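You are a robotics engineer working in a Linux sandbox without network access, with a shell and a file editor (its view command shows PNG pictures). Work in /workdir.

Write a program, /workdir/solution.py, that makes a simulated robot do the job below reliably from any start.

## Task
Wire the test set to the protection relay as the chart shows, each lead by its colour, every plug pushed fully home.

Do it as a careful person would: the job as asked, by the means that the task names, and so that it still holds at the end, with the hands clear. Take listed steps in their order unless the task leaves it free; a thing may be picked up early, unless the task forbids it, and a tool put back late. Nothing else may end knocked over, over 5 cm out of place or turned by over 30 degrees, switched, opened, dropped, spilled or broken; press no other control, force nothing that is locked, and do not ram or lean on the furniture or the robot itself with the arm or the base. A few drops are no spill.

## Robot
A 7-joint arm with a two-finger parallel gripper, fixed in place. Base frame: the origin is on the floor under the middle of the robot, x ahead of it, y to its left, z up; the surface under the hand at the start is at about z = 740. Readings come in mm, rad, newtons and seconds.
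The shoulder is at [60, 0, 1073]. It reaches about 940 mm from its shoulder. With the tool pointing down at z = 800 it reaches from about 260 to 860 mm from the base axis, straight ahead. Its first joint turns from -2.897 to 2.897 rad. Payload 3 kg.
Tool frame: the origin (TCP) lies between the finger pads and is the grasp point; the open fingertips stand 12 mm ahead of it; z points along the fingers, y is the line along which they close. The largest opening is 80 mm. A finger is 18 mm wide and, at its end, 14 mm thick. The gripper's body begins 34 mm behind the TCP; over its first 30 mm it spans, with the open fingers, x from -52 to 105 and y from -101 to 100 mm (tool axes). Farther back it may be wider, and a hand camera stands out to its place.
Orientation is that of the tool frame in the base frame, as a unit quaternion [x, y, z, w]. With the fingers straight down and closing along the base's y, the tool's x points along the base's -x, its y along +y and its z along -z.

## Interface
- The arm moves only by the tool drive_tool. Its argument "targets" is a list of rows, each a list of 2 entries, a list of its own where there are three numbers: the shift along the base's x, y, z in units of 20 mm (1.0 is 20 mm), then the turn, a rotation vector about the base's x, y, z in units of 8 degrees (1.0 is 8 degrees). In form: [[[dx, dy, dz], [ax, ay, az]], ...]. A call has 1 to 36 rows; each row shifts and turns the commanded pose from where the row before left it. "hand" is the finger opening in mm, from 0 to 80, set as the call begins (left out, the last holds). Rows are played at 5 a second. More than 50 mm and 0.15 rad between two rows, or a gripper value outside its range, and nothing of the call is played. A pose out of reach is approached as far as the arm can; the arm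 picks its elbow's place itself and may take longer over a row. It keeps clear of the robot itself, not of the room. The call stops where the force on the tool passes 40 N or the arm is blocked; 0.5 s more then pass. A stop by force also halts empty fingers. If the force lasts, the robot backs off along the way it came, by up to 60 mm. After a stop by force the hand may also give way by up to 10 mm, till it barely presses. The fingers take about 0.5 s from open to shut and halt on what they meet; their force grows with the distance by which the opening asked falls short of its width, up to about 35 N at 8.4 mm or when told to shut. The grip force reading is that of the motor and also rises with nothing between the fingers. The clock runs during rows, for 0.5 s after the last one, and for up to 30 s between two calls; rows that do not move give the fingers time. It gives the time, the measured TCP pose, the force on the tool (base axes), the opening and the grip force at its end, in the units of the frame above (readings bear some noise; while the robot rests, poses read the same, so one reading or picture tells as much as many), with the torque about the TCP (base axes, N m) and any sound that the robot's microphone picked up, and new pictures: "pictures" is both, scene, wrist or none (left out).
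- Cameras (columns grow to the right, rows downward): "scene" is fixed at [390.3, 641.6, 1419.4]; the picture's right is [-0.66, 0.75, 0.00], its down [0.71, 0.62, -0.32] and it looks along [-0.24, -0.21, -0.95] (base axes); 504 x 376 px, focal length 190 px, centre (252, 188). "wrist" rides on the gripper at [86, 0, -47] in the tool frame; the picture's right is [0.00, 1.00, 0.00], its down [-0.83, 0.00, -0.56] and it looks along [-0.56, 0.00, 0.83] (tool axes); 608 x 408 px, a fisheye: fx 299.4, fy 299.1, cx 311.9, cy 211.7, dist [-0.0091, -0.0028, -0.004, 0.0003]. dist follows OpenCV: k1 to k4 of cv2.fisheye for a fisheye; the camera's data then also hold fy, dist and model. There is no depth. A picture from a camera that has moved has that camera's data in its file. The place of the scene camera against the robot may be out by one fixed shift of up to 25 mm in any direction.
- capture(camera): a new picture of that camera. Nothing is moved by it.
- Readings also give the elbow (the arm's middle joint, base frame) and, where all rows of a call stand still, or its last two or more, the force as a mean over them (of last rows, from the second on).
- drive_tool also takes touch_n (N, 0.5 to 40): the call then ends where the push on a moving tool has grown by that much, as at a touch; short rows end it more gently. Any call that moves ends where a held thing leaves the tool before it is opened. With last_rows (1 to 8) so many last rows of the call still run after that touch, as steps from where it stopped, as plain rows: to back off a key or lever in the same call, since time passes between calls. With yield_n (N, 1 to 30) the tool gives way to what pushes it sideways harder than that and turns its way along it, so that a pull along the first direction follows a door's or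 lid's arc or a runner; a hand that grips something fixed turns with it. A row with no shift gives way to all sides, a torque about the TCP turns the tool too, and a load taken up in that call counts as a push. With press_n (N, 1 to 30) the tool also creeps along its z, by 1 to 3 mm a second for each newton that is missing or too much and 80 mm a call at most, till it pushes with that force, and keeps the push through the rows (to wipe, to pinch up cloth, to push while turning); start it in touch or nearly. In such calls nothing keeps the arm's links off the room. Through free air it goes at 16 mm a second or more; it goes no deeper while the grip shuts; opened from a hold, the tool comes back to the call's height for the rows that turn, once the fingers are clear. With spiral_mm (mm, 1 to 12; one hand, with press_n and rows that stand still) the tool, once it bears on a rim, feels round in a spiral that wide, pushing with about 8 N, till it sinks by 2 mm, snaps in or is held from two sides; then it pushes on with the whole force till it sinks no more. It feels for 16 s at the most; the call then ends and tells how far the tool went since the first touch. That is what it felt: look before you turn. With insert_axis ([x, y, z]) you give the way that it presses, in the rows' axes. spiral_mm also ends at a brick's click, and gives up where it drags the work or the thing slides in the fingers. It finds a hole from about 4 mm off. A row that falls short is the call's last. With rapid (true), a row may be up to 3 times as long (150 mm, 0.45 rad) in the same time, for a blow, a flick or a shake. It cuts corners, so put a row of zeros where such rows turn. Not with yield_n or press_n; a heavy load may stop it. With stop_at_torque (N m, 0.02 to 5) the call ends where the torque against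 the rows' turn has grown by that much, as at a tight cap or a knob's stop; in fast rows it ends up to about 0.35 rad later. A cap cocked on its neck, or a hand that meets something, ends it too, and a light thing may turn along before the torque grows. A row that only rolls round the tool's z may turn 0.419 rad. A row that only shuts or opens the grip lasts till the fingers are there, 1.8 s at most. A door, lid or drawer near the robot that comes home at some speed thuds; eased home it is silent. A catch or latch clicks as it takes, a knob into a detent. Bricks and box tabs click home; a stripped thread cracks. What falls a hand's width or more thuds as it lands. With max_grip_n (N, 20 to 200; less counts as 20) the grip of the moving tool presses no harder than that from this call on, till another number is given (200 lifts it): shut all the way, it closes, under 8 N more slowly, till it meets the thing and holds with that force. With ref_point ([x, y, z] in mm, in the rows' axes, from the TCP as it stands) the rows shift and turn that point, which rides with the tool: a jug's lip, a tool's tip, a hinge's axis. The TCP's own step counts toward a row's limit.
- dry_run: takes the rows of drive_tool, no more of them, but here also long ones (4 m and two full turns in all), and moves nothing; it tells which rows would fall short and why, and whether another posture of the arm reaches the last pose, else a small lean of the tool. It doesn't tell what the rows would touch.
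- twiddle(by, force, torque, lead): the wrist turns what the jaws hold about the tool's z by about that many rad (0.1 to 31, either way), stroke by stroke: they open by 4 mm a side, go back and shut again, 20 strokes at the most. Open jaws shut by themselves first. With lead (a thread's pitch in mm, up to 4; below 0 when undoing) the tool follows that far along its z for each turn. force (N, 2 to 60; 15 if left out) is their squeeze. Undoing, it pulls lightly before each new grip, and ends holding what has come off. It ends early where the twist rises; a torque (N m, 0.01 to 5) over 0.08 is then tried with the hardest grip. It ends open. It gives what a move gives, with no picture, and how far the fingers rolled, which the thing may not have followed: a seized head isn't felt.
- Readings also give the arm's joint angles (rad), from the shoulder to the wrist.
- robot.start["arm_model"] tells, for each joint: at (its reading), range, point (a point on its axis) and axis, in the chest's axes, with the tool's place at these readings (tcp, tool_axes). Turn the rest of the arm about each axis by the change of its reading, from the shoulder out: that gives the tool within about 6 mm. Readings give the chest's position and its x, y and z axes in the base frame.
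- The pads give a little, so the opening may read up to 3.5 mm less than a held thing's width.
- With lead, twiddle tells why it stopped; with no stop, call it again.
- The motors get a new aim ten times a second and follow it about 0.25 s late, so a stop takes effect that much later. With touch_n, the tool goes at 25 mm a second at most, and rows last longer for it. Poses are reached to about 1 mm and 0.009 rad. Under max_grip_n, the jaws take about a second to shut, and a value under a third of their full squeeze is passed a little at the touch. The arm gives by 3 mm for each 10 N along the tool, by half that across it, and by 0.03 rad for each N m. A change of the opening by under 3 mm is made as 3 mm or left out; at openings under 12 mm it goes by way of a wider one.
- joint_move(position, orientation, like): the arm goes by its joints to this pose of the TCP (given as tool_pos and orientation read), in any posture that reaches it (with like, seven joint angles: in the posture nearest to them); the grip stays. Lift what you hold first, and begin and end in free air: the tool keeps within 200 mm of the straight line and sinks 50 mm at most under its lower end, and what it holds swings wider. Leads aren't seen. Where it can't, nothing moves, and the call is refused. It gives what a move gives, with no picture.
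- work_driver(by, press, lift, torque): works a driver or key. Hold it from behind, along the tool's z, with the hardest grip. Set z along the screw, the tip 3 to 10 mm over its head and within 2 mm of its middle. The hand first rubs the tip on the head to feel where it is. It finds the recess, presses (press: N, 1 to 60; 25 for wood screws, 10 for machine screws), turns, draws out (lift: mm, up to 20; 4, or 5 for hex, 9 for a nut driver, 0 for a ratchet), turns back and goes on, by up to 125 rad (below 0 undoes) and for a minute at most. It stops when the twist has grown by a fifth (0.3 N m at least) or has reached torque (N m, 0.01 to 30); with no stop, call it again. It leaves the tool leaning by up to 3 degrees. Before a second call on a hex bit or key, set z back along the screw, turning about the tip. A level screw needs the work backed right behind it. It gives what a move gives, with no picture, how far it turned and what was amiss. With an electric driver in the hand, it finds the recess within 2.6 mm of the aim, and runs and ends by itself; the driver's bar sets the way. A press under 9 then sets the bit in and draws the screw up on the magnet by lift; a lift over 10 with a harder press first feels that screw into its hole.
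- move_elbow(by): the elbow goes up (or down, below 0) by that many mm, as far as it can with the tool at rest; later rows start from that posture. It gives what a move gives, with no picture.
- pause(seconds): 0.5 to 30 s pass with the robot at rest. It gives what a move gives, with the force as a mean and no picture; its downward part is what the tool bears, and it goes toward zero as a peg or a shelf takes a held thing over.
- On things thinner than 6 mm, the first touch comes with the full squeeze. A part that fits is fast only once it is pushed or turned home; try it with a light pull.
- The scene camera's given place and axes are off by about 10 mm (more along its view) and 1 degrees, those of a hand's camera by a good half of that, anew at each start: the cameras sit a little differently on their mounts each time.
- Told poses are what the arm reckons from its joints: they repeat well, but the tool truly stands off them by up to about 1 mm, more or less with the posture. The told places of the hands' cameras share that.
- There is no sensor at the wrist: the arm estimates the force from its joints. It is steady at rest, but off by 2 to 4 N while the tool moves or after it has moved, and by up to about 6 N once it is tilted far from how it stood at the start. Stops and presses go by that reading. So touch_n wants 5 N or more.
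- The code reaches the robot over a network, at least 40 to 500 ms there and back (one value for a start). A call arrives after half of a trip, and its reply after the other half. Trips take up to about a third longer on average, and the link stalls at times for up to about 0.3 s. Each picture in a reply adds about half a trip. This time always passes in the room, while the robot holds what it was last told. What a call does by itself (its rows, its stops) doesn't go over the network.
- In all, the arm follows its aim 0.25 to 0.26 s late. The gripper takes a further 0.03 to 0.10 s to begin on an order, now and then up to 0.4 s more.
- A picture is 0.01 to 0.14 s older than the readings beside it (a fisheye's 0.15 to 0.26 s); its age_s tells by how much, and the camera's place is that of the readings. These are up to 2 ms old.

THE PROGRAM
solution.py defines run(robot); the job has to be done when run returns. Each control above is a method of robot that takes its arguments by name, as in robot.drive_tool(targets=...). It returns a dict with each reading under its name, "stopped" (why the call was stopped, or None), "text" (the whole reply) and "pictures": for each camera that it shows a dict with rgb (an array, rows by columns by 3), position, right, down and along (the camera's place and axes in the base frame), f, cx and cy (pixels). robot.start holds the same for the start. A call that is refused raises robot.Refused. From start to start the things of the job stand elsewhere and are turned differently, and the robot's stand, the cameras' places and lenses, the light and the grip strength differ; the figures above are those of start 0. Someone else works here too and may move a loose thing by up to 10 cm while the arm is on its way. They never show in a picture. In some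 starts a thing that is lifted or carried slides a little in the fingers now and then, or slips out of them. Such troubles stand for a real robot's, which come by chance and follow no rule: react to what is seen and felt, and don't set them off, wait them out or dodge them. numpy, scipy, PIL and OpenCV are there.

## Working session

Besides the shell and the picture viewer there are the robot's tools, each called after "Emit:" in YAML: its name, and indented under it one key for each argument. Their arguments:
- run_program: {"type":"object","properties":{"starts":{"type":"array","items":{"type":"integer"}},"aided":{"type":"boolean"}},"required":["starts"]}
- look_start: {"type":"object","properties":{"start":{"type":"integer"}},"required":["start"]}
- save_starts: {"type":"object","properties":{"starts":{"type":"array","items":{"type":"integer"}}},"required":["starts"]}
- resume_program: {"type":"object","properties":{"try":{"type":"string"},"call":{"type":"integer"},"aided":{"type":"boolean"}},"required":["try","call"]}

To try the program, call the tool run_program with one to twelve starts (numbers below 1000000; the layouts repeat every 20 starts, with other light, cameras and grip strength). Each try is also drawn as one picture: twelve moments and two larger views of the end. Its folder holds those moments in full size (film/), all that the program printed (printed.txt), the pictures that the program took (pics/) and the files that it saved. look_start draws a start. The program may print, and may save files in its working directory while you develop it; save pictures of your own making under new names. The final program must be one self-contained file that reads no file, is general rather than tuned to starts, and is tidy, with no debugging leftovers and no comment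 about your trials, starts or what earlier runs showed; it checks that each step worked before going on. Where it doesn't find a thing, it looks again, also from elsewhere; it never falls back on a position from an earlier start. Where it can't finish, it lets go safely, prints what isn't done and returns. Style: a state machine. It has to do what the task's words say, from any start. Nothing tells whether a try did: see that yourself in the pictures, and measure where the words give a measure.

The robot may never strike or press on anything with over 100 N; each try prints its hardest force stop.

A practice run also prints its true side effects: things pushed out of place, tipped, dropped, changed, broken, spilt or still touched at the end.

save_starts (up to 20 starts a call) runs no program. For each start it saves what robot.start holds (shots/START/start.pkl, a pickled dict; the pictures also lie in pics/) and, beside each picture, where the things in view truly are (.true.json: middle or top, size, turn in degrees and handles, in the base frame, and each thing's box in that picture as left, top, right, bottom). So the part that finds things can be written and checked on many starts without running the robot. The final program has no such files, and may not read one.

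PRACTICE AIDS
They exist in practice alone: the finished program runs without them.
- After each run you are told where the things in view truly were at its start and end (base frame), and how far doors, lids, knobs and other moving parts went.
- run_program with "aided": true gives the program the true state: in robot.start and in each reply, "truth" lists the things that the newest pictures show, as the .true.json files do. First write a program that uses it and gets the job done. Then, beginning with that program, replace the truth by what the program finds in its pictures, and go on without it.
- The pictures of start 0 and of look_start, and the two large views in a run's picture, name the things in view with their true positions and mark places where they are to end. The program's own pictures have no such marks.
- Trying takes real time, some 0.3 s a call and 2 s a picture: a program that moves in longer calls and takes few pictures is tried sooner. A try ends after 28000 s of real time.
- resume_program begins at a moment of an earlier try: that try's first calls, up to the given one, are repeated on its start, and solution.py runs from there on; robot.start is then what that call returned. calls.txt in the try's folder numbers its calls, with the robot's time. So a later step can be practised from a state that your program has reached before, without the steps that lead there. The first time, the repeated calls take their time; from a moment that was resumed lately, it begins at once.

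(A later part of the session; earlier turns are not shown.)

```bash
cd /workdir; cat src/c_cases.py src/z_dev.py; cat my/t27.py my/brief.py my/oseq.py
```

```text
# ---------------------------------------------------------------- finding the instruments

def find_ring(view, case, index, radius):
    """The pixel in the middle of a socket's round edge, or None where that is not seen near its place."""
    angles = np.linspace(0, 2 * np.pi, 48, endpoint=False)
    basis = np.stack([np.cos(angles), np.sin(angles), np.ones(48)], 1)
    plane = case.axes[:, 1:].T
    spokes = basis[:, :2] @ plane
    centre = case.socket(index)
    for span in (0.45 * radius, 2.0, 1.4):
        radii = radius + np.linspace(-span, span, 41)
        points = centre + spokes[:, None] * radii[:, None]
        if not view.within(view.project(points[:, -1])).all():
            return None
        colours = view.sample(view.rgb, points)
        step = np.linalg.norm(colours[:, 6:] - colours[:, :-6], axis=-1)
        weight = np.maximum(step - 0.6 * step.max(1, keepdims=True), 0) + 1e-9
        edge = weight @ radii[3:-3] / weight.sum(1)
        trust = np.ones(48)
        for _ in range(8):
            fit = np.linalg.lstsq(basis * trust[:, None], edge * trust, rcond=None)[0]
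            trust = 1 / np.hypot(1, (edge - basis @ fit) / (0.2 * span))
        centre = centre + fit[:2] @ plane
    round_enough = np.mean(np.abs(edge - basis @ fit) < 0.5) > 0.75 and abs(fit[2] - radius) < 0.9
    return view.project(centre) if round_enough and np.median(step.max(1)) > 10 else None


def find_rings(view, case, white_last, reach=330.0):
    """{socket index: pixel}. The white ring hardly stands out from the panel, so its hole is taken."""
    found = {}
    for index in range(6):
        to_camera = case.local(view.position) - case.local(case.socket(index))
        distance = np.linalg.norm(to_camera)
        if distance < reach and -to_camera[0] > 0.3 * distance:
            pixel = find_ring(view, case, index, HOLE_RADIUS if white_last and index == 5 else RING_RADIUS)
            if pixel is not None:
                found[index] = pixel
    return found


def case_through(points, indices):
    """The case whose sockets of these indices lie nearest to the points."""
    offsets = (2.5 - np.asarray(indices, float)) * SOCKET_PITCH
    left, centre = np.polyfit(offsets, np.asarray(points), 1)
    return Case(centre, wrap(bearing(left) - 90.0))


def confirm_case(view, case, white_last, needed):
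    rings = find_rings(view, case, white_last, reach=700.0)
    if len(rings) < needed:
        return None
    return case_through(view.on_level(np.array(list(rings.values())), case.centre[2]), list(rings))


def find_test_set(view):
    """The test set, known by its red, yellow, blue and green rings in a row."""
    z = BENCH_Z + SOCKET_HEIGHT
    spots = {colour: view.on_level(blob_centres(mask, 8, 2500), z) for colour, mask in view.hues.items()}
    if min(len(found) for found in spots.values()) == 0:
        return None
    for red, green in product(spots["red"], spots["green"]):
        if abs(np.linalg.norm(red - green) - 4 * SOCKET_PITCH) > 14:
            continue
        guess = case_through([red, green], [0, 4])
        if all(np.linalg.norm(spots[colour] - guess.socket(COLOURS.index(colour)), axis=1).min() < 9
               for colour in ("yellow", "blue")):
            case = confirm_case(view, guess, True, 3)
            if case:
                return case
    return None


def find_relay(view, test_set):
    """The relay, known by its six dark rings in a row."""
    grey = view.rgb.mean(-1)
    dark = grey < 0.62 * cv2.morphologyEx(grey, cv2.MORPH_CLOSE, np.ones((35, 35)))
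    spots = view.on_level(blob_centres(dark, 40, 2500), test_set.centre[2])
    spots = spots[(np.linalg.norm(spots - test_set.centre, axis=1) < 700) & (test_set.distance(spots) > 15)]
    for first, last in permutations(spots, 2):
        if abs(np.linalg.norm(first - last) - 5 * SOCKET_PITCH) > 14:
            continue
        guess = case_through([first, last], [0, 5])
        if all(np.linalg.norm(spots - guess.socket(i), axis=1).min() < 7 for i in range(1, 5)):
            case = confirm_case(view, guess, False, 4)
            if case:
                return case
    return None


def calibrate(views, cases, mount, bench=None):
    """Fit the camera's mount and both cases to the sockets in all views, and to the bench's height if that is known.

    Gives (mount, cases, error in px).
    """
    def unpack(x):
        return [Case(np.array([x[7 + 3 * i], x[8 + 3 * i], x[6]]), x[9 + 3 * i]) for i in range(2)]

    def misfit(x, sightings):
        fitted = unpack(x)
        errors = [x[:3] / 40, x[3:6] / 4, np.full(4, 0.0 if bench is None else 3 * (x[6] - SOCKET_HEIGHT - bench))]
        for view in views:
            view.remount(x[:6])
        for view, which, rings in sightings:
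            errors.append((view.project(fitted[which].socket(np.array(list(rings)))) - list(rings.values())).ravel())
        return np.concatenate(errors)

    x = np.concatenate([mount, [cases[0].centre[2]]] + [[*case.centre[:2], case.yaw] for case in cases])
    for _ in range(4):
        misfit(x, [])
        sightings = [(view, which, find_rings(view, case, which == 0))
                     for view in views for which, case in enumerate(unpack(x))]
        sightings = [s for s in sightings if s[2]]
        x = least_squares(misfit, x, args=(sightings,), loss="soft_l1", f_scale=0.4).x
    errors = misfit(x, sightings)[10:]
    enough = all(sum(which == i and len(rings) >= 3 for _, which, rings in sightings) >= 2 for i in range(2))
    return x[:6], unpack(x), float(np.sqrt(np.mean(errors ** 2))) if enough else np.inf



def has_moved(views, case, free, white_last):
    """Whether the free sockets are not seen where they were."""
    offsets = [np.linalg.norm(pixel - view.project(case.socket(i))) * np.linalg.norm(case.socket(i) - view.position) / view.focal[0]
               for view in views for i, pixel in find_rings(view, case, white_last, reach=420.0).items() if i in free]
    return not offsets or np.median(offsets) > 2.2


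def top_picture(view, case, margin, step):
    """The front half of a case's top, with this margin round it, as if seen from straight above."""
    half = CASE_HALF_WIDTH - 2 + margin
    ahead, left = np.meshgrid(np.arange(3 - margin, 84 + margin, step), np.arange(-half, half, step), indexing="ij")
    return view.sample(cv2.GaussianBlur(view.rgb, (0, 0), 0.7 * step), case.at(ahead, left, CASE_HEIGHT - SOCKET_HEIGHT))


def find_again(view, case, first_view, first_case):
    """The case near this place whose top looks as it did in the first view; None if there is none."""
    for step, margin, turns in ((3.0, 129.0, np.linspace(-36, 36, 25)), (1.0, 8.0, np.linspace(-3, 3, 13)),
                                (0.5, 2.0, np.linspace(-0.5, 0.5, 11))):
        pattern, found = top_picture(first_view, first_case, 0.0, step), []
        for turn in turns:
            turned = Case(case.centre, case.yaw + turn)
            scores = cv2.matchTemplate(top_picture(view, turned, margin, step), pattern, cv2.TM_CCOEFF_NORMED)
            ahead, left = step * np.array(np.unravel_index(scores.argmax(), scores.shape)) - margin
            found.append((scores.max(), Case(turned.at(ahead, left, 0.0), turned.yaw)))
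        score, case = max(found, key=lambda fit: fit[0])
    note("top", round(float(score), 2))
    return case if score > 0.45 else None

import pickle as _pk, time as _tm, builtins as _bi, os as _os
_LOG=open('notes.txt','w'); _J=[]; _N=[0]; _T0=_tm.time()
def note(*w):
    _LOG.write(f"[{_N[0]} {_J[0].arm.reply.get('t',0):.0f}s] "+' '.join(str(x) for x in w)+'\n'); _LOG.flush()
def print(*w):
    note('!!',*w); _bi.print(*w)
class _Rob:
    def __init__(s,r): s._r=r
    def __getattr__(s,k):
        f=getattr(s._r,k)
        if k in('start','Refused'): return f
        def g(**kw):
            r=f(**kw); _N[0]+=1
            if r.get('pictures'):
                j=_J[0]; _os.makedirs('rec',exist_ok=True)
                _pk.dump(dict(r=r,mount=j.mount,cases=j.cases and [(c.centre,c.yaw) for c in j.cases],bench=j.bench,held=j.held,goal=j.goal,seated=set(j.seated),state=_J[1]),open(f'rec/{_N[0]:04d}.pkl','wb'))
            if r.get('stopped') and 'touch_n' not in kw and 'press_n' not in kw: note('STOP',r['stopped'],r['contact_force'])
            for l in r['text'].split('\n'):
                if l.startswith('heard') and 'snap' not in l or 'out of reach' in l: note('TXT',l)
            if r.get('t',0)>2400 or (r.get('stopped') and np.linalg.norm(r['contact_force'])>60): raise SystemExit('dev abort')
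            return r
        return g
_n0=note
def note(*w):
    if len(w)==1 and hasattr(Wiring,str(w[0])): _J[1]=w[0]
    _n0(*w)
def run(robot):
    j=Wiring(_Rob(robot)); _J[:]=[j,'']
    try: j.run()
    except SystemExit as e: _bi.print(e)
    _bi.print('wall',round(_tm.time()-_T0))
from lib import *
import lib; lib.note=lambda *w: print('   ',*w)
for run in sys.argv[2:]:
  for ep in episodes(run)[:int(sys.argv[1])]:
    vs=[rview(run,c) for c in ep[:3]]; m=mid_of(vs[0].cases); d=vs[0].d
    class R: start={}
    j=Wiring(R); j.cases=vs[0].cases; j.bench=vs[0].bench; j.views=vs; j.sockets=SOCK; j.seated=set(d['seated'])
    t=time.time()
    region=j.region(m.centre,(-355,150),(-430,430)); j.loose=[p for c in range(6) if j.open_ends(c) for p in find_plugs(vs,c,region,len(j.open_ends(c)))]
    t1=time.time()
    print(run,ep[0],'moved',j.cases_moved()); s=j.choose(); t2=time.time()
    g=j.grip; print('  ->',s.__name__,COLOURS[g.plug.colour],m.local(g.plug.centre).round(),j.goal,round(g.cost,1))
    coming=[j.drapes()[o] for o in j.order[:j.order.index(g.plug.colour)]]
    tg,y=j.clutter().resting_place(g,g.position,j.partner(g.plug),j.wired_drapes(),coming)
    print('  rest',m.local(tg).round(),round(y-m.yaw),f'{t1-t:.1f} {t2-t1:.1f} {time.time()-t2:.1f}')
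import sys,re
for run in sys.argv[1:]:
    print('=====',run); line=''
    for l in open(f'/workdir/runs/{run}/notes.txt'):
        h,b=l.rstrip().split('] ',1)
        if b in('survey','choose','look_closely','grasp','carry','insert','let_go','put_down','search','calibrate','read_chart','touch_bench'): continue
        if 'out of reach' in b: line+=' OOR'; continue
        if re.match(r'\w+\*?\(-?\d',b):
            print(line); items=re.findall(r'(\w+\*?)\((-?\d+),(-?\d+),(-?\d+),([\d.]+)\)',b)
            line=h+'] '+' '.join(f"{n[:3]}{'*' if n[-1]=='*' else ''}({a},{l},{y}{'' if float(m)>.75 else ',m'+m})" for n,a,l,y,m in items)+' '+''.join(c[0].upper() if c!='black' else 'K' for c in re.findall(r"'(\w+)'",b))+'\n    '
            continue
        b=re.sub(r'\[-?[\d.]+, -?[\d.]+, -?[\d.]+\]$','',b) if not b.startswith('STOP') else b
        b=re.sub(r'\s+',' ',b).replace('[ ','[').replace(' skew 0','').replace(' tilt 12.0','').replace(' pull 0','').replace(' gap 20 ',' ')
        line+=' | '+b
    print(line)
from ortho import *
# usage: seq.py run first count [step]  -> ortho of each survey
run=sys.argv[1]; a=int(sys.argv[2]); n=int(sys.argv[3]); step=float(sys.argv[4]) if len(sys.argv)>4 else 1.7
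ims=[]
for ep in episodes(run)[a:a+n]:
    vs=[rview(run,c) for c in ep[-4:]] if len(ep)<=4 else [rview(run,c) for c in ep[:3]+ep[-1:]]; m=mid_of(vs[0].cases)
    im=np.ascontiguousarray(ortho(vs[:3],m,vs[0].bench,ahead=(-430,40),left=(-400,400),step=step).astype(np.uint8))
    for x in (-100,-200,-300): cv2.line(im,(0,int((40-x)/step)),(8,int((40-x)/step)),(255,0,255),1)
    cv2.putText(im,f'{ep[0]}',(3,14),0,0.5,(255,255,0),1); ims.append(im)
tile(ims,4 if step>1.5 else 3)
```

```bash
cd /workdir; cat src/d_plugs.py; cat my/show.py my/lib.py my/sub.py
```

```text
# ---------------------------------------------------------------- finding plugs and cords

BARE, HIDDEN, UNCLEAR = range(len(COLOURS), len(COLOURS) + 3)   # pixel labels beside the leads' colours

# A plug along its axis, from its middle: round shroud, chamfered square body, conical tail.
PLUG_TIP, PLUG_SHOULDER, PLUG_REAR, PLUG_TAIL = 31.5, 11.5, -20.2, -31.5
PLUG_HALF = 6.0
CORD_RADIUS = 2.0


def prism(*sections):
    return np.array([[s, y, z] for s, outline in sections for y, z in outline])


def circle(radius):
    return radius * heading(np.arange(0.0, 360.0, 30.0))[:, :2]


def octagon(half, chamfer=2.0):
    return [p for a, b in product((-1, 1), (-1, 1))
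            for p in ((a * half, b * (half - chamfer)), (a * (half - chamfer), b * half))]


PLUG_PARTS = (
    prism((PLUG_TIP, circle(3.8)), (PLUG_SHOULDER, circle(3.8))),
    prism((PLUG_SHOULDER, octagon(PLUG_HALF)), (PLUG_REAR + 1, octagon(PLUG_HALF)), (PLUG_REAR, octagon(PLUG_HALF - 1))),
    prism((PLUG_REAR, circle(4.4)), (PLUG_TAIL, circle(2.6))),
    prism((PLUG_TAIL, circle(CORD_RADIUS)), (PLUG_TAIL - 9, circle(CORD_RADIUS))),
)


@dataclass
class Plug:
    colour: int
    centre: np.ndarray
    yaw: float
    pitch: float = 0.0
    match: float = 0.0
    twin: object = None     # the lead's other plug, whose colour is no evidence against this one

    @cached_property
    def axes(self):
        return frame(self.yaw, self.pitch)

    def at(self, along):
        return self.centre + np.multiply.outer(along, self.axes[:, 0])

    def parts(self):
        axes = self.axes
        return [self.centre + part @ axes.T for part in PLUG_PARTS]

    def distance(self, points, cord=0.0):
        """How far the points are from the plug and this length of its cord, taken as a bar as thick as its body."""
        along = np.clip((points - self.centre) @ self.axes[:, 0], PLUG_TAIL + 6 - cord, PLUG_TIP - 6)
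        return np.linalg.norm(points - self.at(along), axis=-1) - PLUG_HALF


def outline_distance(view, parts, pixels):
    """Pixel distance outside (below 0: inside) the outline of convex parts, each given by its corners."""
    nearest = np.full(len(pixels), np.inf)
    for part in parts:
        corners = view.project(part)
        corners = corners[cv2.convexHull(corners.astype(np.float32), returnPoints=False)[:, 0]]
        edges = np.roll(corners, -1, 0) - corners
        normals = edges[:, ::-1] * [1, -1] / (np.linalg.norm(edges, axis=1, keepdims=True) + 1e-9)
        nearest = np.minimum(nearest, (pixels @ normals.T - (corners * normals).sum(1)).max(1))
    return nearest


def paint(mask, view, corners, value=1):
    """Fill the outline of a convex thing; its edges are sampled because the lens bends them."""
    share = np.linspace(0, 1, 9)[:, None]
    for a, b, c in combinations(corners, 3):
        rim = np.concatenate([a + share * (b - a), b + share * (c - b), c + share * (a - c)])
        cv2.fillPoly(mask, [np.round(view.project(rim)).astype(np.int32)], value)


def finger_parts(gap):
    """The pads and the links behind them, in the tool's frame, with a margin."""
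    parts = []
    for side in (-1, 1):
        inner = gap / 2 - 1.5
        parts.append(grid([-10, 10.5], [side * inner, side * (inner + 17)], [-13, 13.5]))
        parts.append(np.concatenate([grid([-12, 12], [side * (inner + 8), side * (inner + 18)], [-2]),
                                     grid([-14, 14], [side * (inner + 12), side * (inner + 42)], [-36])]))
    return parts


def label_pixels(view, cases, tool, gap):
    """Give each pixel the colour of the lead that it shows, or BARE (bench), HIDDEN (hand, cases) or UNCLEAR."""
    height, width = view.rgb.shape[:2]
    hidden = (~view.within(grid(range(height), range(width))[:, ::-1])).reshape(height, width).astype(np.uint8)
    position, axes = tool
    for part in finger_parts(gap) + [grid([-20, 22], [-105, 105], [-33, -40])]:
        paint(hidden, view, position + part @ axes.T)
    for case in cases:
        paint(hidden, view, case.corners(1.0))
    paint(hidden, view, np.array([case.at(ahead, 0.0, 4.0 - SOCKET_HEIGHT)
                                  for case in cases for ahead in (8.0, CASE_DEPTH)]))
    seen = hidden == 0

    level = np.log(cv2.GaussianBlur(view.rgb, (0, 0), 0.5) + 6)
    shade = level - np.median(level[seen], 0) if seen.any() else level
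    for tolerance in (0.55, 0.3):
        cast = shade - shade.mean(-1, keepdims=True)
        bench = (seen & (np.abs(cast).max(-1) < 0.06) & (np.abs(shade.mean(-1)) < tolerance)).astype(np.float32)
        weight = smooth(bench)[..., None]
        shade = level - smooth(level * bench[..., None]) / np.maximum(weight, 1e-12)

    red, green, blue = np.moveaxis(shade, -1, 0)
    light, cool = shade.mean(-1), blue - red
    tests = {"yellow": (np.minimum(red, green) - blue > 0.42) & (light > -0.9),
             "red": red - green > 0.5,
             "green": (green - red > 0.42) & (green - blue > 0.08),
             "blue": (cool > 0.72) & (blue - green > 0.2)}
    off_fringe = cv2.dilate(np.any(list(tests.values()), 0).astype(np.uint8), np.ones((5, 5))) == 0
    tests = {"white": off_fringe & (light > 0.0) & (cool > 0.07) & (cool + 0.3 * light > 0.17),
             "black": off_fringe & (light < -0.22) & (np.clip(5 * cool, -0.1, 0.8) - light > 1.0), **tests}
    near_plain = cv2.dilate((tests["white"] | tests["black"]).astype(np.uint8), np.ones((7, 7))) > 0
    labels = np.full((height, width), BARE, np.uint8)
    labels[np.where(off_fringe, cool > 0.14, near_plain | ((cool > 0.14) & (light > 0.05)))] = UNCLEAR
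    for colour, test in tests.items():
        labels[test] = COLOURS.index(colour)
    labels[~seen] = HIDDEN
    return labels


def smooth(image):
    """A blur that is mostly local but reaches far where there is nothing near."""
    small = cv2.resize(image, None, fx=0.25, fy=0.25, interpolation=cv2.INTER_AREA)
    small = cv2.GaussianBlur(small, (0, 0), 3) + 0.01 * cv2.GaussianBlur(small, (0, 0), 25)
    return cv2.resize(small, image.shape[1::-1])


def labels_at(view, points):
    """The labels of the pixels that show these points."""
    pixels = np.round(view.project(points)).astype(int)
    inside = view.within(pixels)
    pixels = np.where(inside[..., None], pixels, 0)
    return np.where(inside, view.labels[pixels[..., 1], pixels[..., 0]], HIDDEN)


def steep_labels(views, points):
    """labels_at for each view, but for each point only from the three nearest views that see it steeply."""
    ways = np.stack([view.position - points for view in views])
    distances = np.linalg.norm(ways, axis=-1)
    votes = np.where(ways[..., 2] > 0.6 * distances, np.stack([labels_at(view, points) for view in views]), HIDDEN)
    ranks = np.where(votes == HIDDEN, np.inf, distances).argsort(0).argsort(0)
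    return np.where(ranks < 3, votes, HIDDEN)


def evidence_round(view, plug, margin):
    """The pixels on and round a plug that show bench or its colour, and which of them show its colour."""
    parts = plug.parts()
    corners = view.project(np.concatenate(parts))
    scale = view.focal[0] / np.linalg.norm(plug.centre - view.position)
    stride = max(1, int(scale / 1.3))
    low = np.maximum(corners.min(0) - margin * scale, 0).astype(int)
    high = np.minimum(corners.max(0) + margin * scale, view.labels.shape[::-1]).astype(int)
    pixels = grid(range(low[0], high[0], stride), range(low[1], high[1], stride))
    distance = outline_distance(view, parts, pixels) / scale
    labels = view.labels[tuple(pixels[:, ::-1].astype(int).T)]
    known = (distance < margin) & ((labels == plug.colour) | (labels == BARE))
    if plug.twin is not None and plug.twin.distance(plug.centre) < 70:
        known &= (distance < 0) | (outline_distance(view, plug.twin.parts(), pixels) > 2.0 * scale)
    share_seen = known[distance < 0].mean() if (distance < 0).any() else 0.0
    return pixels[known], (labels == plug.colour)[known].astype(float), scale, share_seen


def fit_plug(views, guess, moves, stiffness):
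    """Fit a plug's outline to the views. moves: the allowed changes of (x, y, z, yaw, pitch), one a row.

    How far its colour bleeds over the outline is fitted too, or that would be taken for nearness.
    """
    def moved(x):
        change = x[:-1] @ moves
        return replace(guess, centre=guess.centre + change[:3], yaw=guess.yaw + change[3], pitch=guess.pitch + change[4])

    def misfit(x, evidence, blur):
        parts = moved(x).parts()
        errors = [np.clip(0.5 - (outline_distance(view, parts, pixels) - x[-1]) / (blur * scale), 0, 1) - own
                  for view, (pixels, own, scale, _) in zip(views, evidence)]
        return np.concatenate(errors + [x * [*stiffness, 2.0]])

    x = np.zeros(len(moves) + 1)
    for margin, blur in ((6.0, 4.0), (3.0, 1.5)):
        evidence = [evidence_round(view, moved(x), margin) for view in views]
        step = least_squares(lambda dx: misfit(x + dx - 1, evidence, blur), np.ones(len(x)),
                             diff_step=0.05, xtol=0.01, ftol=1e-3, max_nfev=15)
        x = x + step.x - 1
    plug = moved(x)
    plug.match = outline_match(views, plug)
    return plug


def outline_match(views, plug):
    """The overlap (0 to 1) of a plug's outline with its colour, lessened where little of it is seen."""
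    both = either = 0.0
    shares = []
    for view in views:
        pixels, own, scale, share_seen = evidence_round(view, plug, 3.0)
        inside = outline_distance(view, plug.parts(), pixels) < 0
        both += (inside * own).sum()
        either += np.maximum(inside, own).sum()
        shares.append(share_seen)
    return both / max(either, 1.0) * min(1.0, max(shares) / 0.6)


def plug_pattern():
    """Places (along, across) on a plug seen from above, just to its left, just to its right and before its tip."""
    places = grid(np.arange(-42.0, 41.0, 2.0), np.arange(-11.0, 11.1, 2.0))
    along, across = places[:, 0], np.abs(places[:, 1])
    radius = np.select([along > PLUG_SHOULDER, along > PLUG_REAR, along > PLUG_TAIL], [3.8, PLUG_HALF, 3.3], CORD_RADIUS)
    beside = (across > radius + 2.5) & (across < radius + 7) & (along < PLUG_TIP)
    return (places[(across < radius) & (along < PLUG_TIP)], places[beside & (places[:, 1] > 0)],
            places[beside & (places[:, 1] < 0)], places[(along > PLUG_TIP + 3) & (across < 6)])


def plug_guesses(views, colour, region, cell=2.0):
    """Poses at which a plug of this colour may lie. region: a 2-d array of points at a lying plug's height.

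    One free side is enough, as the lead's other plug may lie against the other.
    """
    votes = steep_labels(views, region)
    bare = (votes == BARE).any(0)
    own = (votes == colour).any(0) & ~bare
    density = cv2.GaussianBlur(own.astype(np.float32), (0, 0), 5 / cell)
    cores = (density > 0.4) & (density == cv2.dilate(density, np.ones((9, 9))))
    filled, own = np.pad(own + 0.5 * (~own & ~bare), 40), np.pad(own, 40)
    yaws = np.arange(0.0, 360.0, 7.5)
    turns = np.stack([heading(yaws)[:, :2], heading(yaws + 90)[:, :2]], 1)
    on, *round_about = [np.round(places @ turns / cell).astype(int) + 40 for places in plug_pattern()]
    shifts = grid(range(-9, 10), range(-9, 10)).astype(int)
    row_way = bearing(region[1, 0] - region[0, 0])

    def mean_over(image, cells, offsets):
        return image[cells[:, None, None, 0] + offsets[..., 0], cells[:, None, None, 1] + offsets[..., 1]].mean(-1)

    guesses = []
    for core in np.argwhere(cores)[np.argsort(-density[cores])[:8]]:
        cells = np.clip(core + shifts, 0, np.array(region.shape[:2]) - 1)
        cells = cells[~bare[cells[:, 0], cells[:, 1]]]
        left, right, before = (mean_over(own, cells, offsets) for offsets in round_about)
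        score = mean_over(filled, cells, on) - 0.7 * np.minimum(left, right) - 0.15 * np.maximum(left, right) - 0.15 * before
        points = region[cells[:, 0], cells[:, 1]]
        for _ in range(2):
            best, turn = np.unravel_index(score.argmax(), score.shape)
            if score[best, turn] > 0.55:
                guesses.append(Plug(colour, points[best], wrap(row_way + yaws[turn]), match=score[best, turn]))
                score[guesses[-1].distance(points[:, None] - 4.0 * heading(row_way + yaws)) < 4] = 0
    return distinct(guesses)


def distinct(plugs):
    kept = []
    for plug in sorted(plugs, key=lambda p: -p.match):
        if all(other.distance(plug.at(-4.0)) > 2 for other in kept):
            kept.append(plug)
    return kept


def settle_plug(views, guess, twin, most=2):
    """The best fit of a lying plug near the guess, pointing either way, to the most nearest views."""
    guess = replace(guess, twin=twin, match=0.0)
    views = sorted((v for v in views if evidence_round(v, guess, 1.0)[3] > 0.3),
                   key=lambda v: np.linalg.norm(v.position - guess.centre))[:most]
    if not views:
        return guess
    turned = replace(guess, centre=guess.at(PLUG_SHOULDER + PLUG_REAR), yaw=wrap(guess.yaw + 180), pitch=-guess.pitch)
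    free = [0, 1, 2, 3, 4] if len(views) > 1 else [0, 1, 3]
    stiffness = np.array([0.02, 0.02, 0.5, 0.02, 0.4])[free]
    return max((fit_plug(views, g, np.eye(5)[free], stiffness) for g in (guess, turned)), key=lambda p: p.match)


def find_plugs(views, colour, region, count):
    """Up to count plugs of this colour that lie in the region, on the bench or else on a heap of cords."""
    found = []
    for lift in (0.0, 10.0, 20.0):
        guesses = [guess for guess in plug_guesses(views, colour, region + lift * UP)
                   if all(plug.distance(guess.at(-4.0)) > 3 for plug in found)][:4]
        for guess in guesses:
            others = [other for other in found + guesses if guess.distance(other.at(-4.0)) > 2 and count == 2]
            plug = settle_plug(views, guess, min(others, key=lambda other: guess.distance(other.centre), default=None))
            if plug.match > 0.62 and plug.centre[2] < region[0, 0, 2] + 30:
                found = distinct(found + [plug])
        if len(found) >= count:
            break
    return found[:count]


CORD_STEP = 5.0


def trace_cord(views, plug, bench, length):
    """Points CORD_STEP apart along the cord that leaves a plug, as far as it can be followed."""
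    penalties = []
    for view in views:
        own = (view.labels == plug.colour).astype(np.uint8)
        off = cv2.distanceTransform(1 - own, cv2.DIST_L2, 3)
        depth = cv2.distanceTransform(own, cv2.DIST_L2, 3)
        penalty = np.minimum(0.3 + 0.4 * off, np.where(view.labels == BARE, 2.0, 0.8))
        penalties.append(np.where(own, 0.3 - 0.15 * np.minimum(depth, 2.0), penalty).astype(np.float32) - 0.8)
    turns, climbs = grid([-27, -16, -7, 0, 7, 16, 27], [-2.5, 0, 2.5]).T
    paths, yaws, costs = plug.at(np.array([[PLUG_TAIL]])), np.array([plug.yaw + 180.0]), np.zeros(1)
    for _ in range(int(length / CORD_STEP)):
        yaw = yaws[:, None] + turns
        tips = paths[:, -1:] + CORD_STEP * heading(yaw) + np.outer(climbs, UP)
        tips[..., 2] = np.maximum(tips[..., 2], bench + CORD_RADIUS)
        cost = costs[:, None] + (turns / 27) ** 2 * 0.7 + 0.06 * np.abs(climbs) + 0.006 * (tips[..., 2] - bench)
        for view, penalty in zip(views, penalties):
            cost += view.sample(penalty, tips)
        if paths.shape[1] > 4:
            retraced = np.linalg.norm(tips[:, :, None] - paths[:, None, :-4], axis=-1).min(-1) < 3.5
            cost += 2.0 * retraced
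        order = np.argsort(cost.ravel())
        states = np.column_stack([tips.reshape(-1, 3) / [1.5, 1.5, 2.5], yaw.ravel() / 10]).round()[order]
        keep = order[np.sort(np.unique(states, axis=0, return_index=True)[1])[:120]]
        paths = np.concatenate([paths[keep // len(turns)], tips.reshape(-1, 1, 3)[keep]], 1)
        yaws, costs = yaw.ravel()[keep], cost.ravel()[keep]
    seen = np.flatnonzero(np.any([labels_at(view, paths[0]) == plug.colour for view in views], 0))
    seen = np.append(0, seen)
    breaks = np.flatnonzero(np.diff(seen) * CORD_STEP > 70)
    return paths[0, :seen[breaks[0] if len(breaks) else -1] + 1]


def covers(views, colour, cord):
    """{colour of a lead that lies over this cord: how far along the cord it first does}."""
    along = np.arange(0.0, CORD_STEP * (len(cord) - 1), 1.0)
    points = np.stack([np.interp(along, CORD_STEP * np.arange(len(cord)), axis) for axis in cord.T], 1)
    round_about = np.concatenate([radius * heading(np.arange(0.0, 360.0, 15.0)) for radius in (3.5, 6.0)])
    votes = np.stack([labels_at(view, points) for view in views])
    distances = np.stack([np.linalg.norm(points - view.position, axis=1) for view in views])
    nearest = np.where(votes == HIDDEN, np.inf, distances).argmin(0)
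    labels = votes[nearest, np.arange(len(points))]
    # Black and white are not told next to a strong colour, so a gap in them proves nothing.
    covered = (labels != colour) & (labels < BARE if COLOURS[colour] in ("black", "white") else labels != HIDDEN)
    found = {}
    for i in np.flatnonzero(covered[1:] & covered[:-1]):
        others = labels_at(views[nearest[i]], points[i] + round_about)
        others = others[(others != colour) & (others < BARE)]
        if len(others) >= 3:
            found.setdefault(int(np.bincount(others).argmax()), along[i])
    return found
# usage: show.py run cols scale call...   (pictures by call number from rec/)
import sys,pickle,cv2,numpy as np
run=sys.argv[1]; cols=int(sys.argv[2]); sc=float(sys.argv[3]); ims=[]
import glob,os
have=sorted(int(os.path.basename(f)[:4]) for f in glob.glob(f'/workdir/runs/{run}/rec/*.pkl'))
for c in sys.argv[4:]:
    c=min(have,key=lambda h:abs(h-int(c)))
    d=pickle.load(open(f'/workdir/runs/{run}/rec/{c:04d}.pkl','rb'))
    im=np.ascontiguousarray(d['r']['pictures']['wrist']['rgb'][::-1,::-1,::-1]).astype(np.uint8)
    im=cv2.resize(im,None,fx=sc,fy=sc,interpolation=cv2.INTER_CUBIC if sc>1 else cv2.INTER_AREA)
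    cv2.putText(im,f"{c} {d['state']}",(3,14),0,0.5,(0,255,255),1); ims.append(im)
H,W=ims[0].shape[:2]; o=np.zeros(((len(ims)+cols-1)//cols*H,cols*W,3),np.uint8)
for k,i in enumerate(ims): o[k//cols*H:k//cols*H+H,k%cols*W:k%cols*W+W]=i
cv2.imwrite('/workdir/my/t.png',o)
import sys,pickle,time,glob,json,os
for f in sorted(glob.glob('/workdir/src/[a-h]_*.py')):
    exec(compile(open(f).read(),f,'exec'))
def tile(ims,cols,out='/workdir/my/t.png',sc=1):
    ims=[np.clip(i,0,255).astype(np.uint8) for i in ims]
    ims=[cv2.cvtColor(i,cv2.COLOR_GRAY2RGB) if i.ndim==2 else i for i in ims]
    if sc!=1: ims=[cv2.resize(i,None,fx=sc,fy=sc,interpolation=cv2.INTER_CUBIC if sc>1 else cv2.INTER_AREA) for i in ims]
    H=max(i.shape[0] for i in ims);W=max(i.shape[1] for i in ims)
    o=np.zeros(((len(ims)+cols-1)//cols*H,cols*W,3),np.uint8)
    for k,i in enumerate(ims): o[k//cols*H:k//cols*H+i.shape[0],k%cols*W:k%cols*W+i.shape[1]]=i
    cv2.imwrite(out,o[:,:,::-1])
DATA=[f'/workdir/runs/006_start{s}' for s in (0,2)]+sorted(glob.glob('/workdir/runs/008_*'))
def data(d): return pickle.load(open(d+'/data.pkl','rb'))
CAM=np.array([86.3,0,-47.3])
PAL=np.array([[255,0,0],[255,230,0],[0,60,255],[0,0,0],[0,200,0],[255,255,255],[150,130,100],[120,0,120],[255,120,255]])
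def tool_of(v):
    A=np.array([[0,1,0],[-.8268,0,-.5625],[-.5625,0,.8268]]).T
    R=v.told_axes@A.T; return v.told_position-R@CAM,R
def calls(run): return sorted(int(os.path.basename(f)[:4]) for f in glob.glob(f'/workdir/runs/{run}/rec/*.pkl'))
def rec(run,c): return pickle.load(open(f'/workdir/runs/{run}/rec/{c:04d}.pkl','rb'))
def rview(run,c,ref=None):
    d=rec(run,c); e=rec(run,ref) if ref else d
    v=View(d['r']['pictures']['wrist'],e['mount']); cases=[Case(*x) for x in e['cases']]
    v.labels=label_pixels(v,cases,(np.array(d['r']['tool_pos']),Rotation.from_quat(d['r']['orientation']).as_matrix()),d['r']['finger_gap'])
    v.d=e; v.cases=cases; v.bench=e['bench']; v.call=c
    return v
def mid_of(cases):
    one,other=cases; return Case((one.centre+other.centre)/2, one.yaw+wrap(other.yaw-one.yaw)/2)
def reg(v,centre,ahead,left):
    a,l=np.meshgrid(np.arange(*ahead,2.0),np.arange(*left,2.0),indexing='ij')
    return Case(centre,mid_of(v.cases).yaw).at(a,l,v.bench+6-centre[2])
def episodes(run):
    "lists of calls: survey views followed by the close view"
    out=[];cur=[]
    for c in calls(run):
        s=rec(run,c)['state']
        if s=='survey': cur.append(c)
        elif s=='look_closely': out.append(cur+[c]); cur=[]
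        else: cur=[]
    return out
SOCK={(c,0):c for c in range(6)}; SOCK.update({(c,1):t for c,t in enumerate([0,2,4,1,5,3])})
def sub(p,*pairs):
    s=open(p).read()
    for a,b in pairs:
        assert s.count(a)==1,(p,a,s.count(a))
        s=s.replace(a,b)
    open(p,'w').write(s)
```

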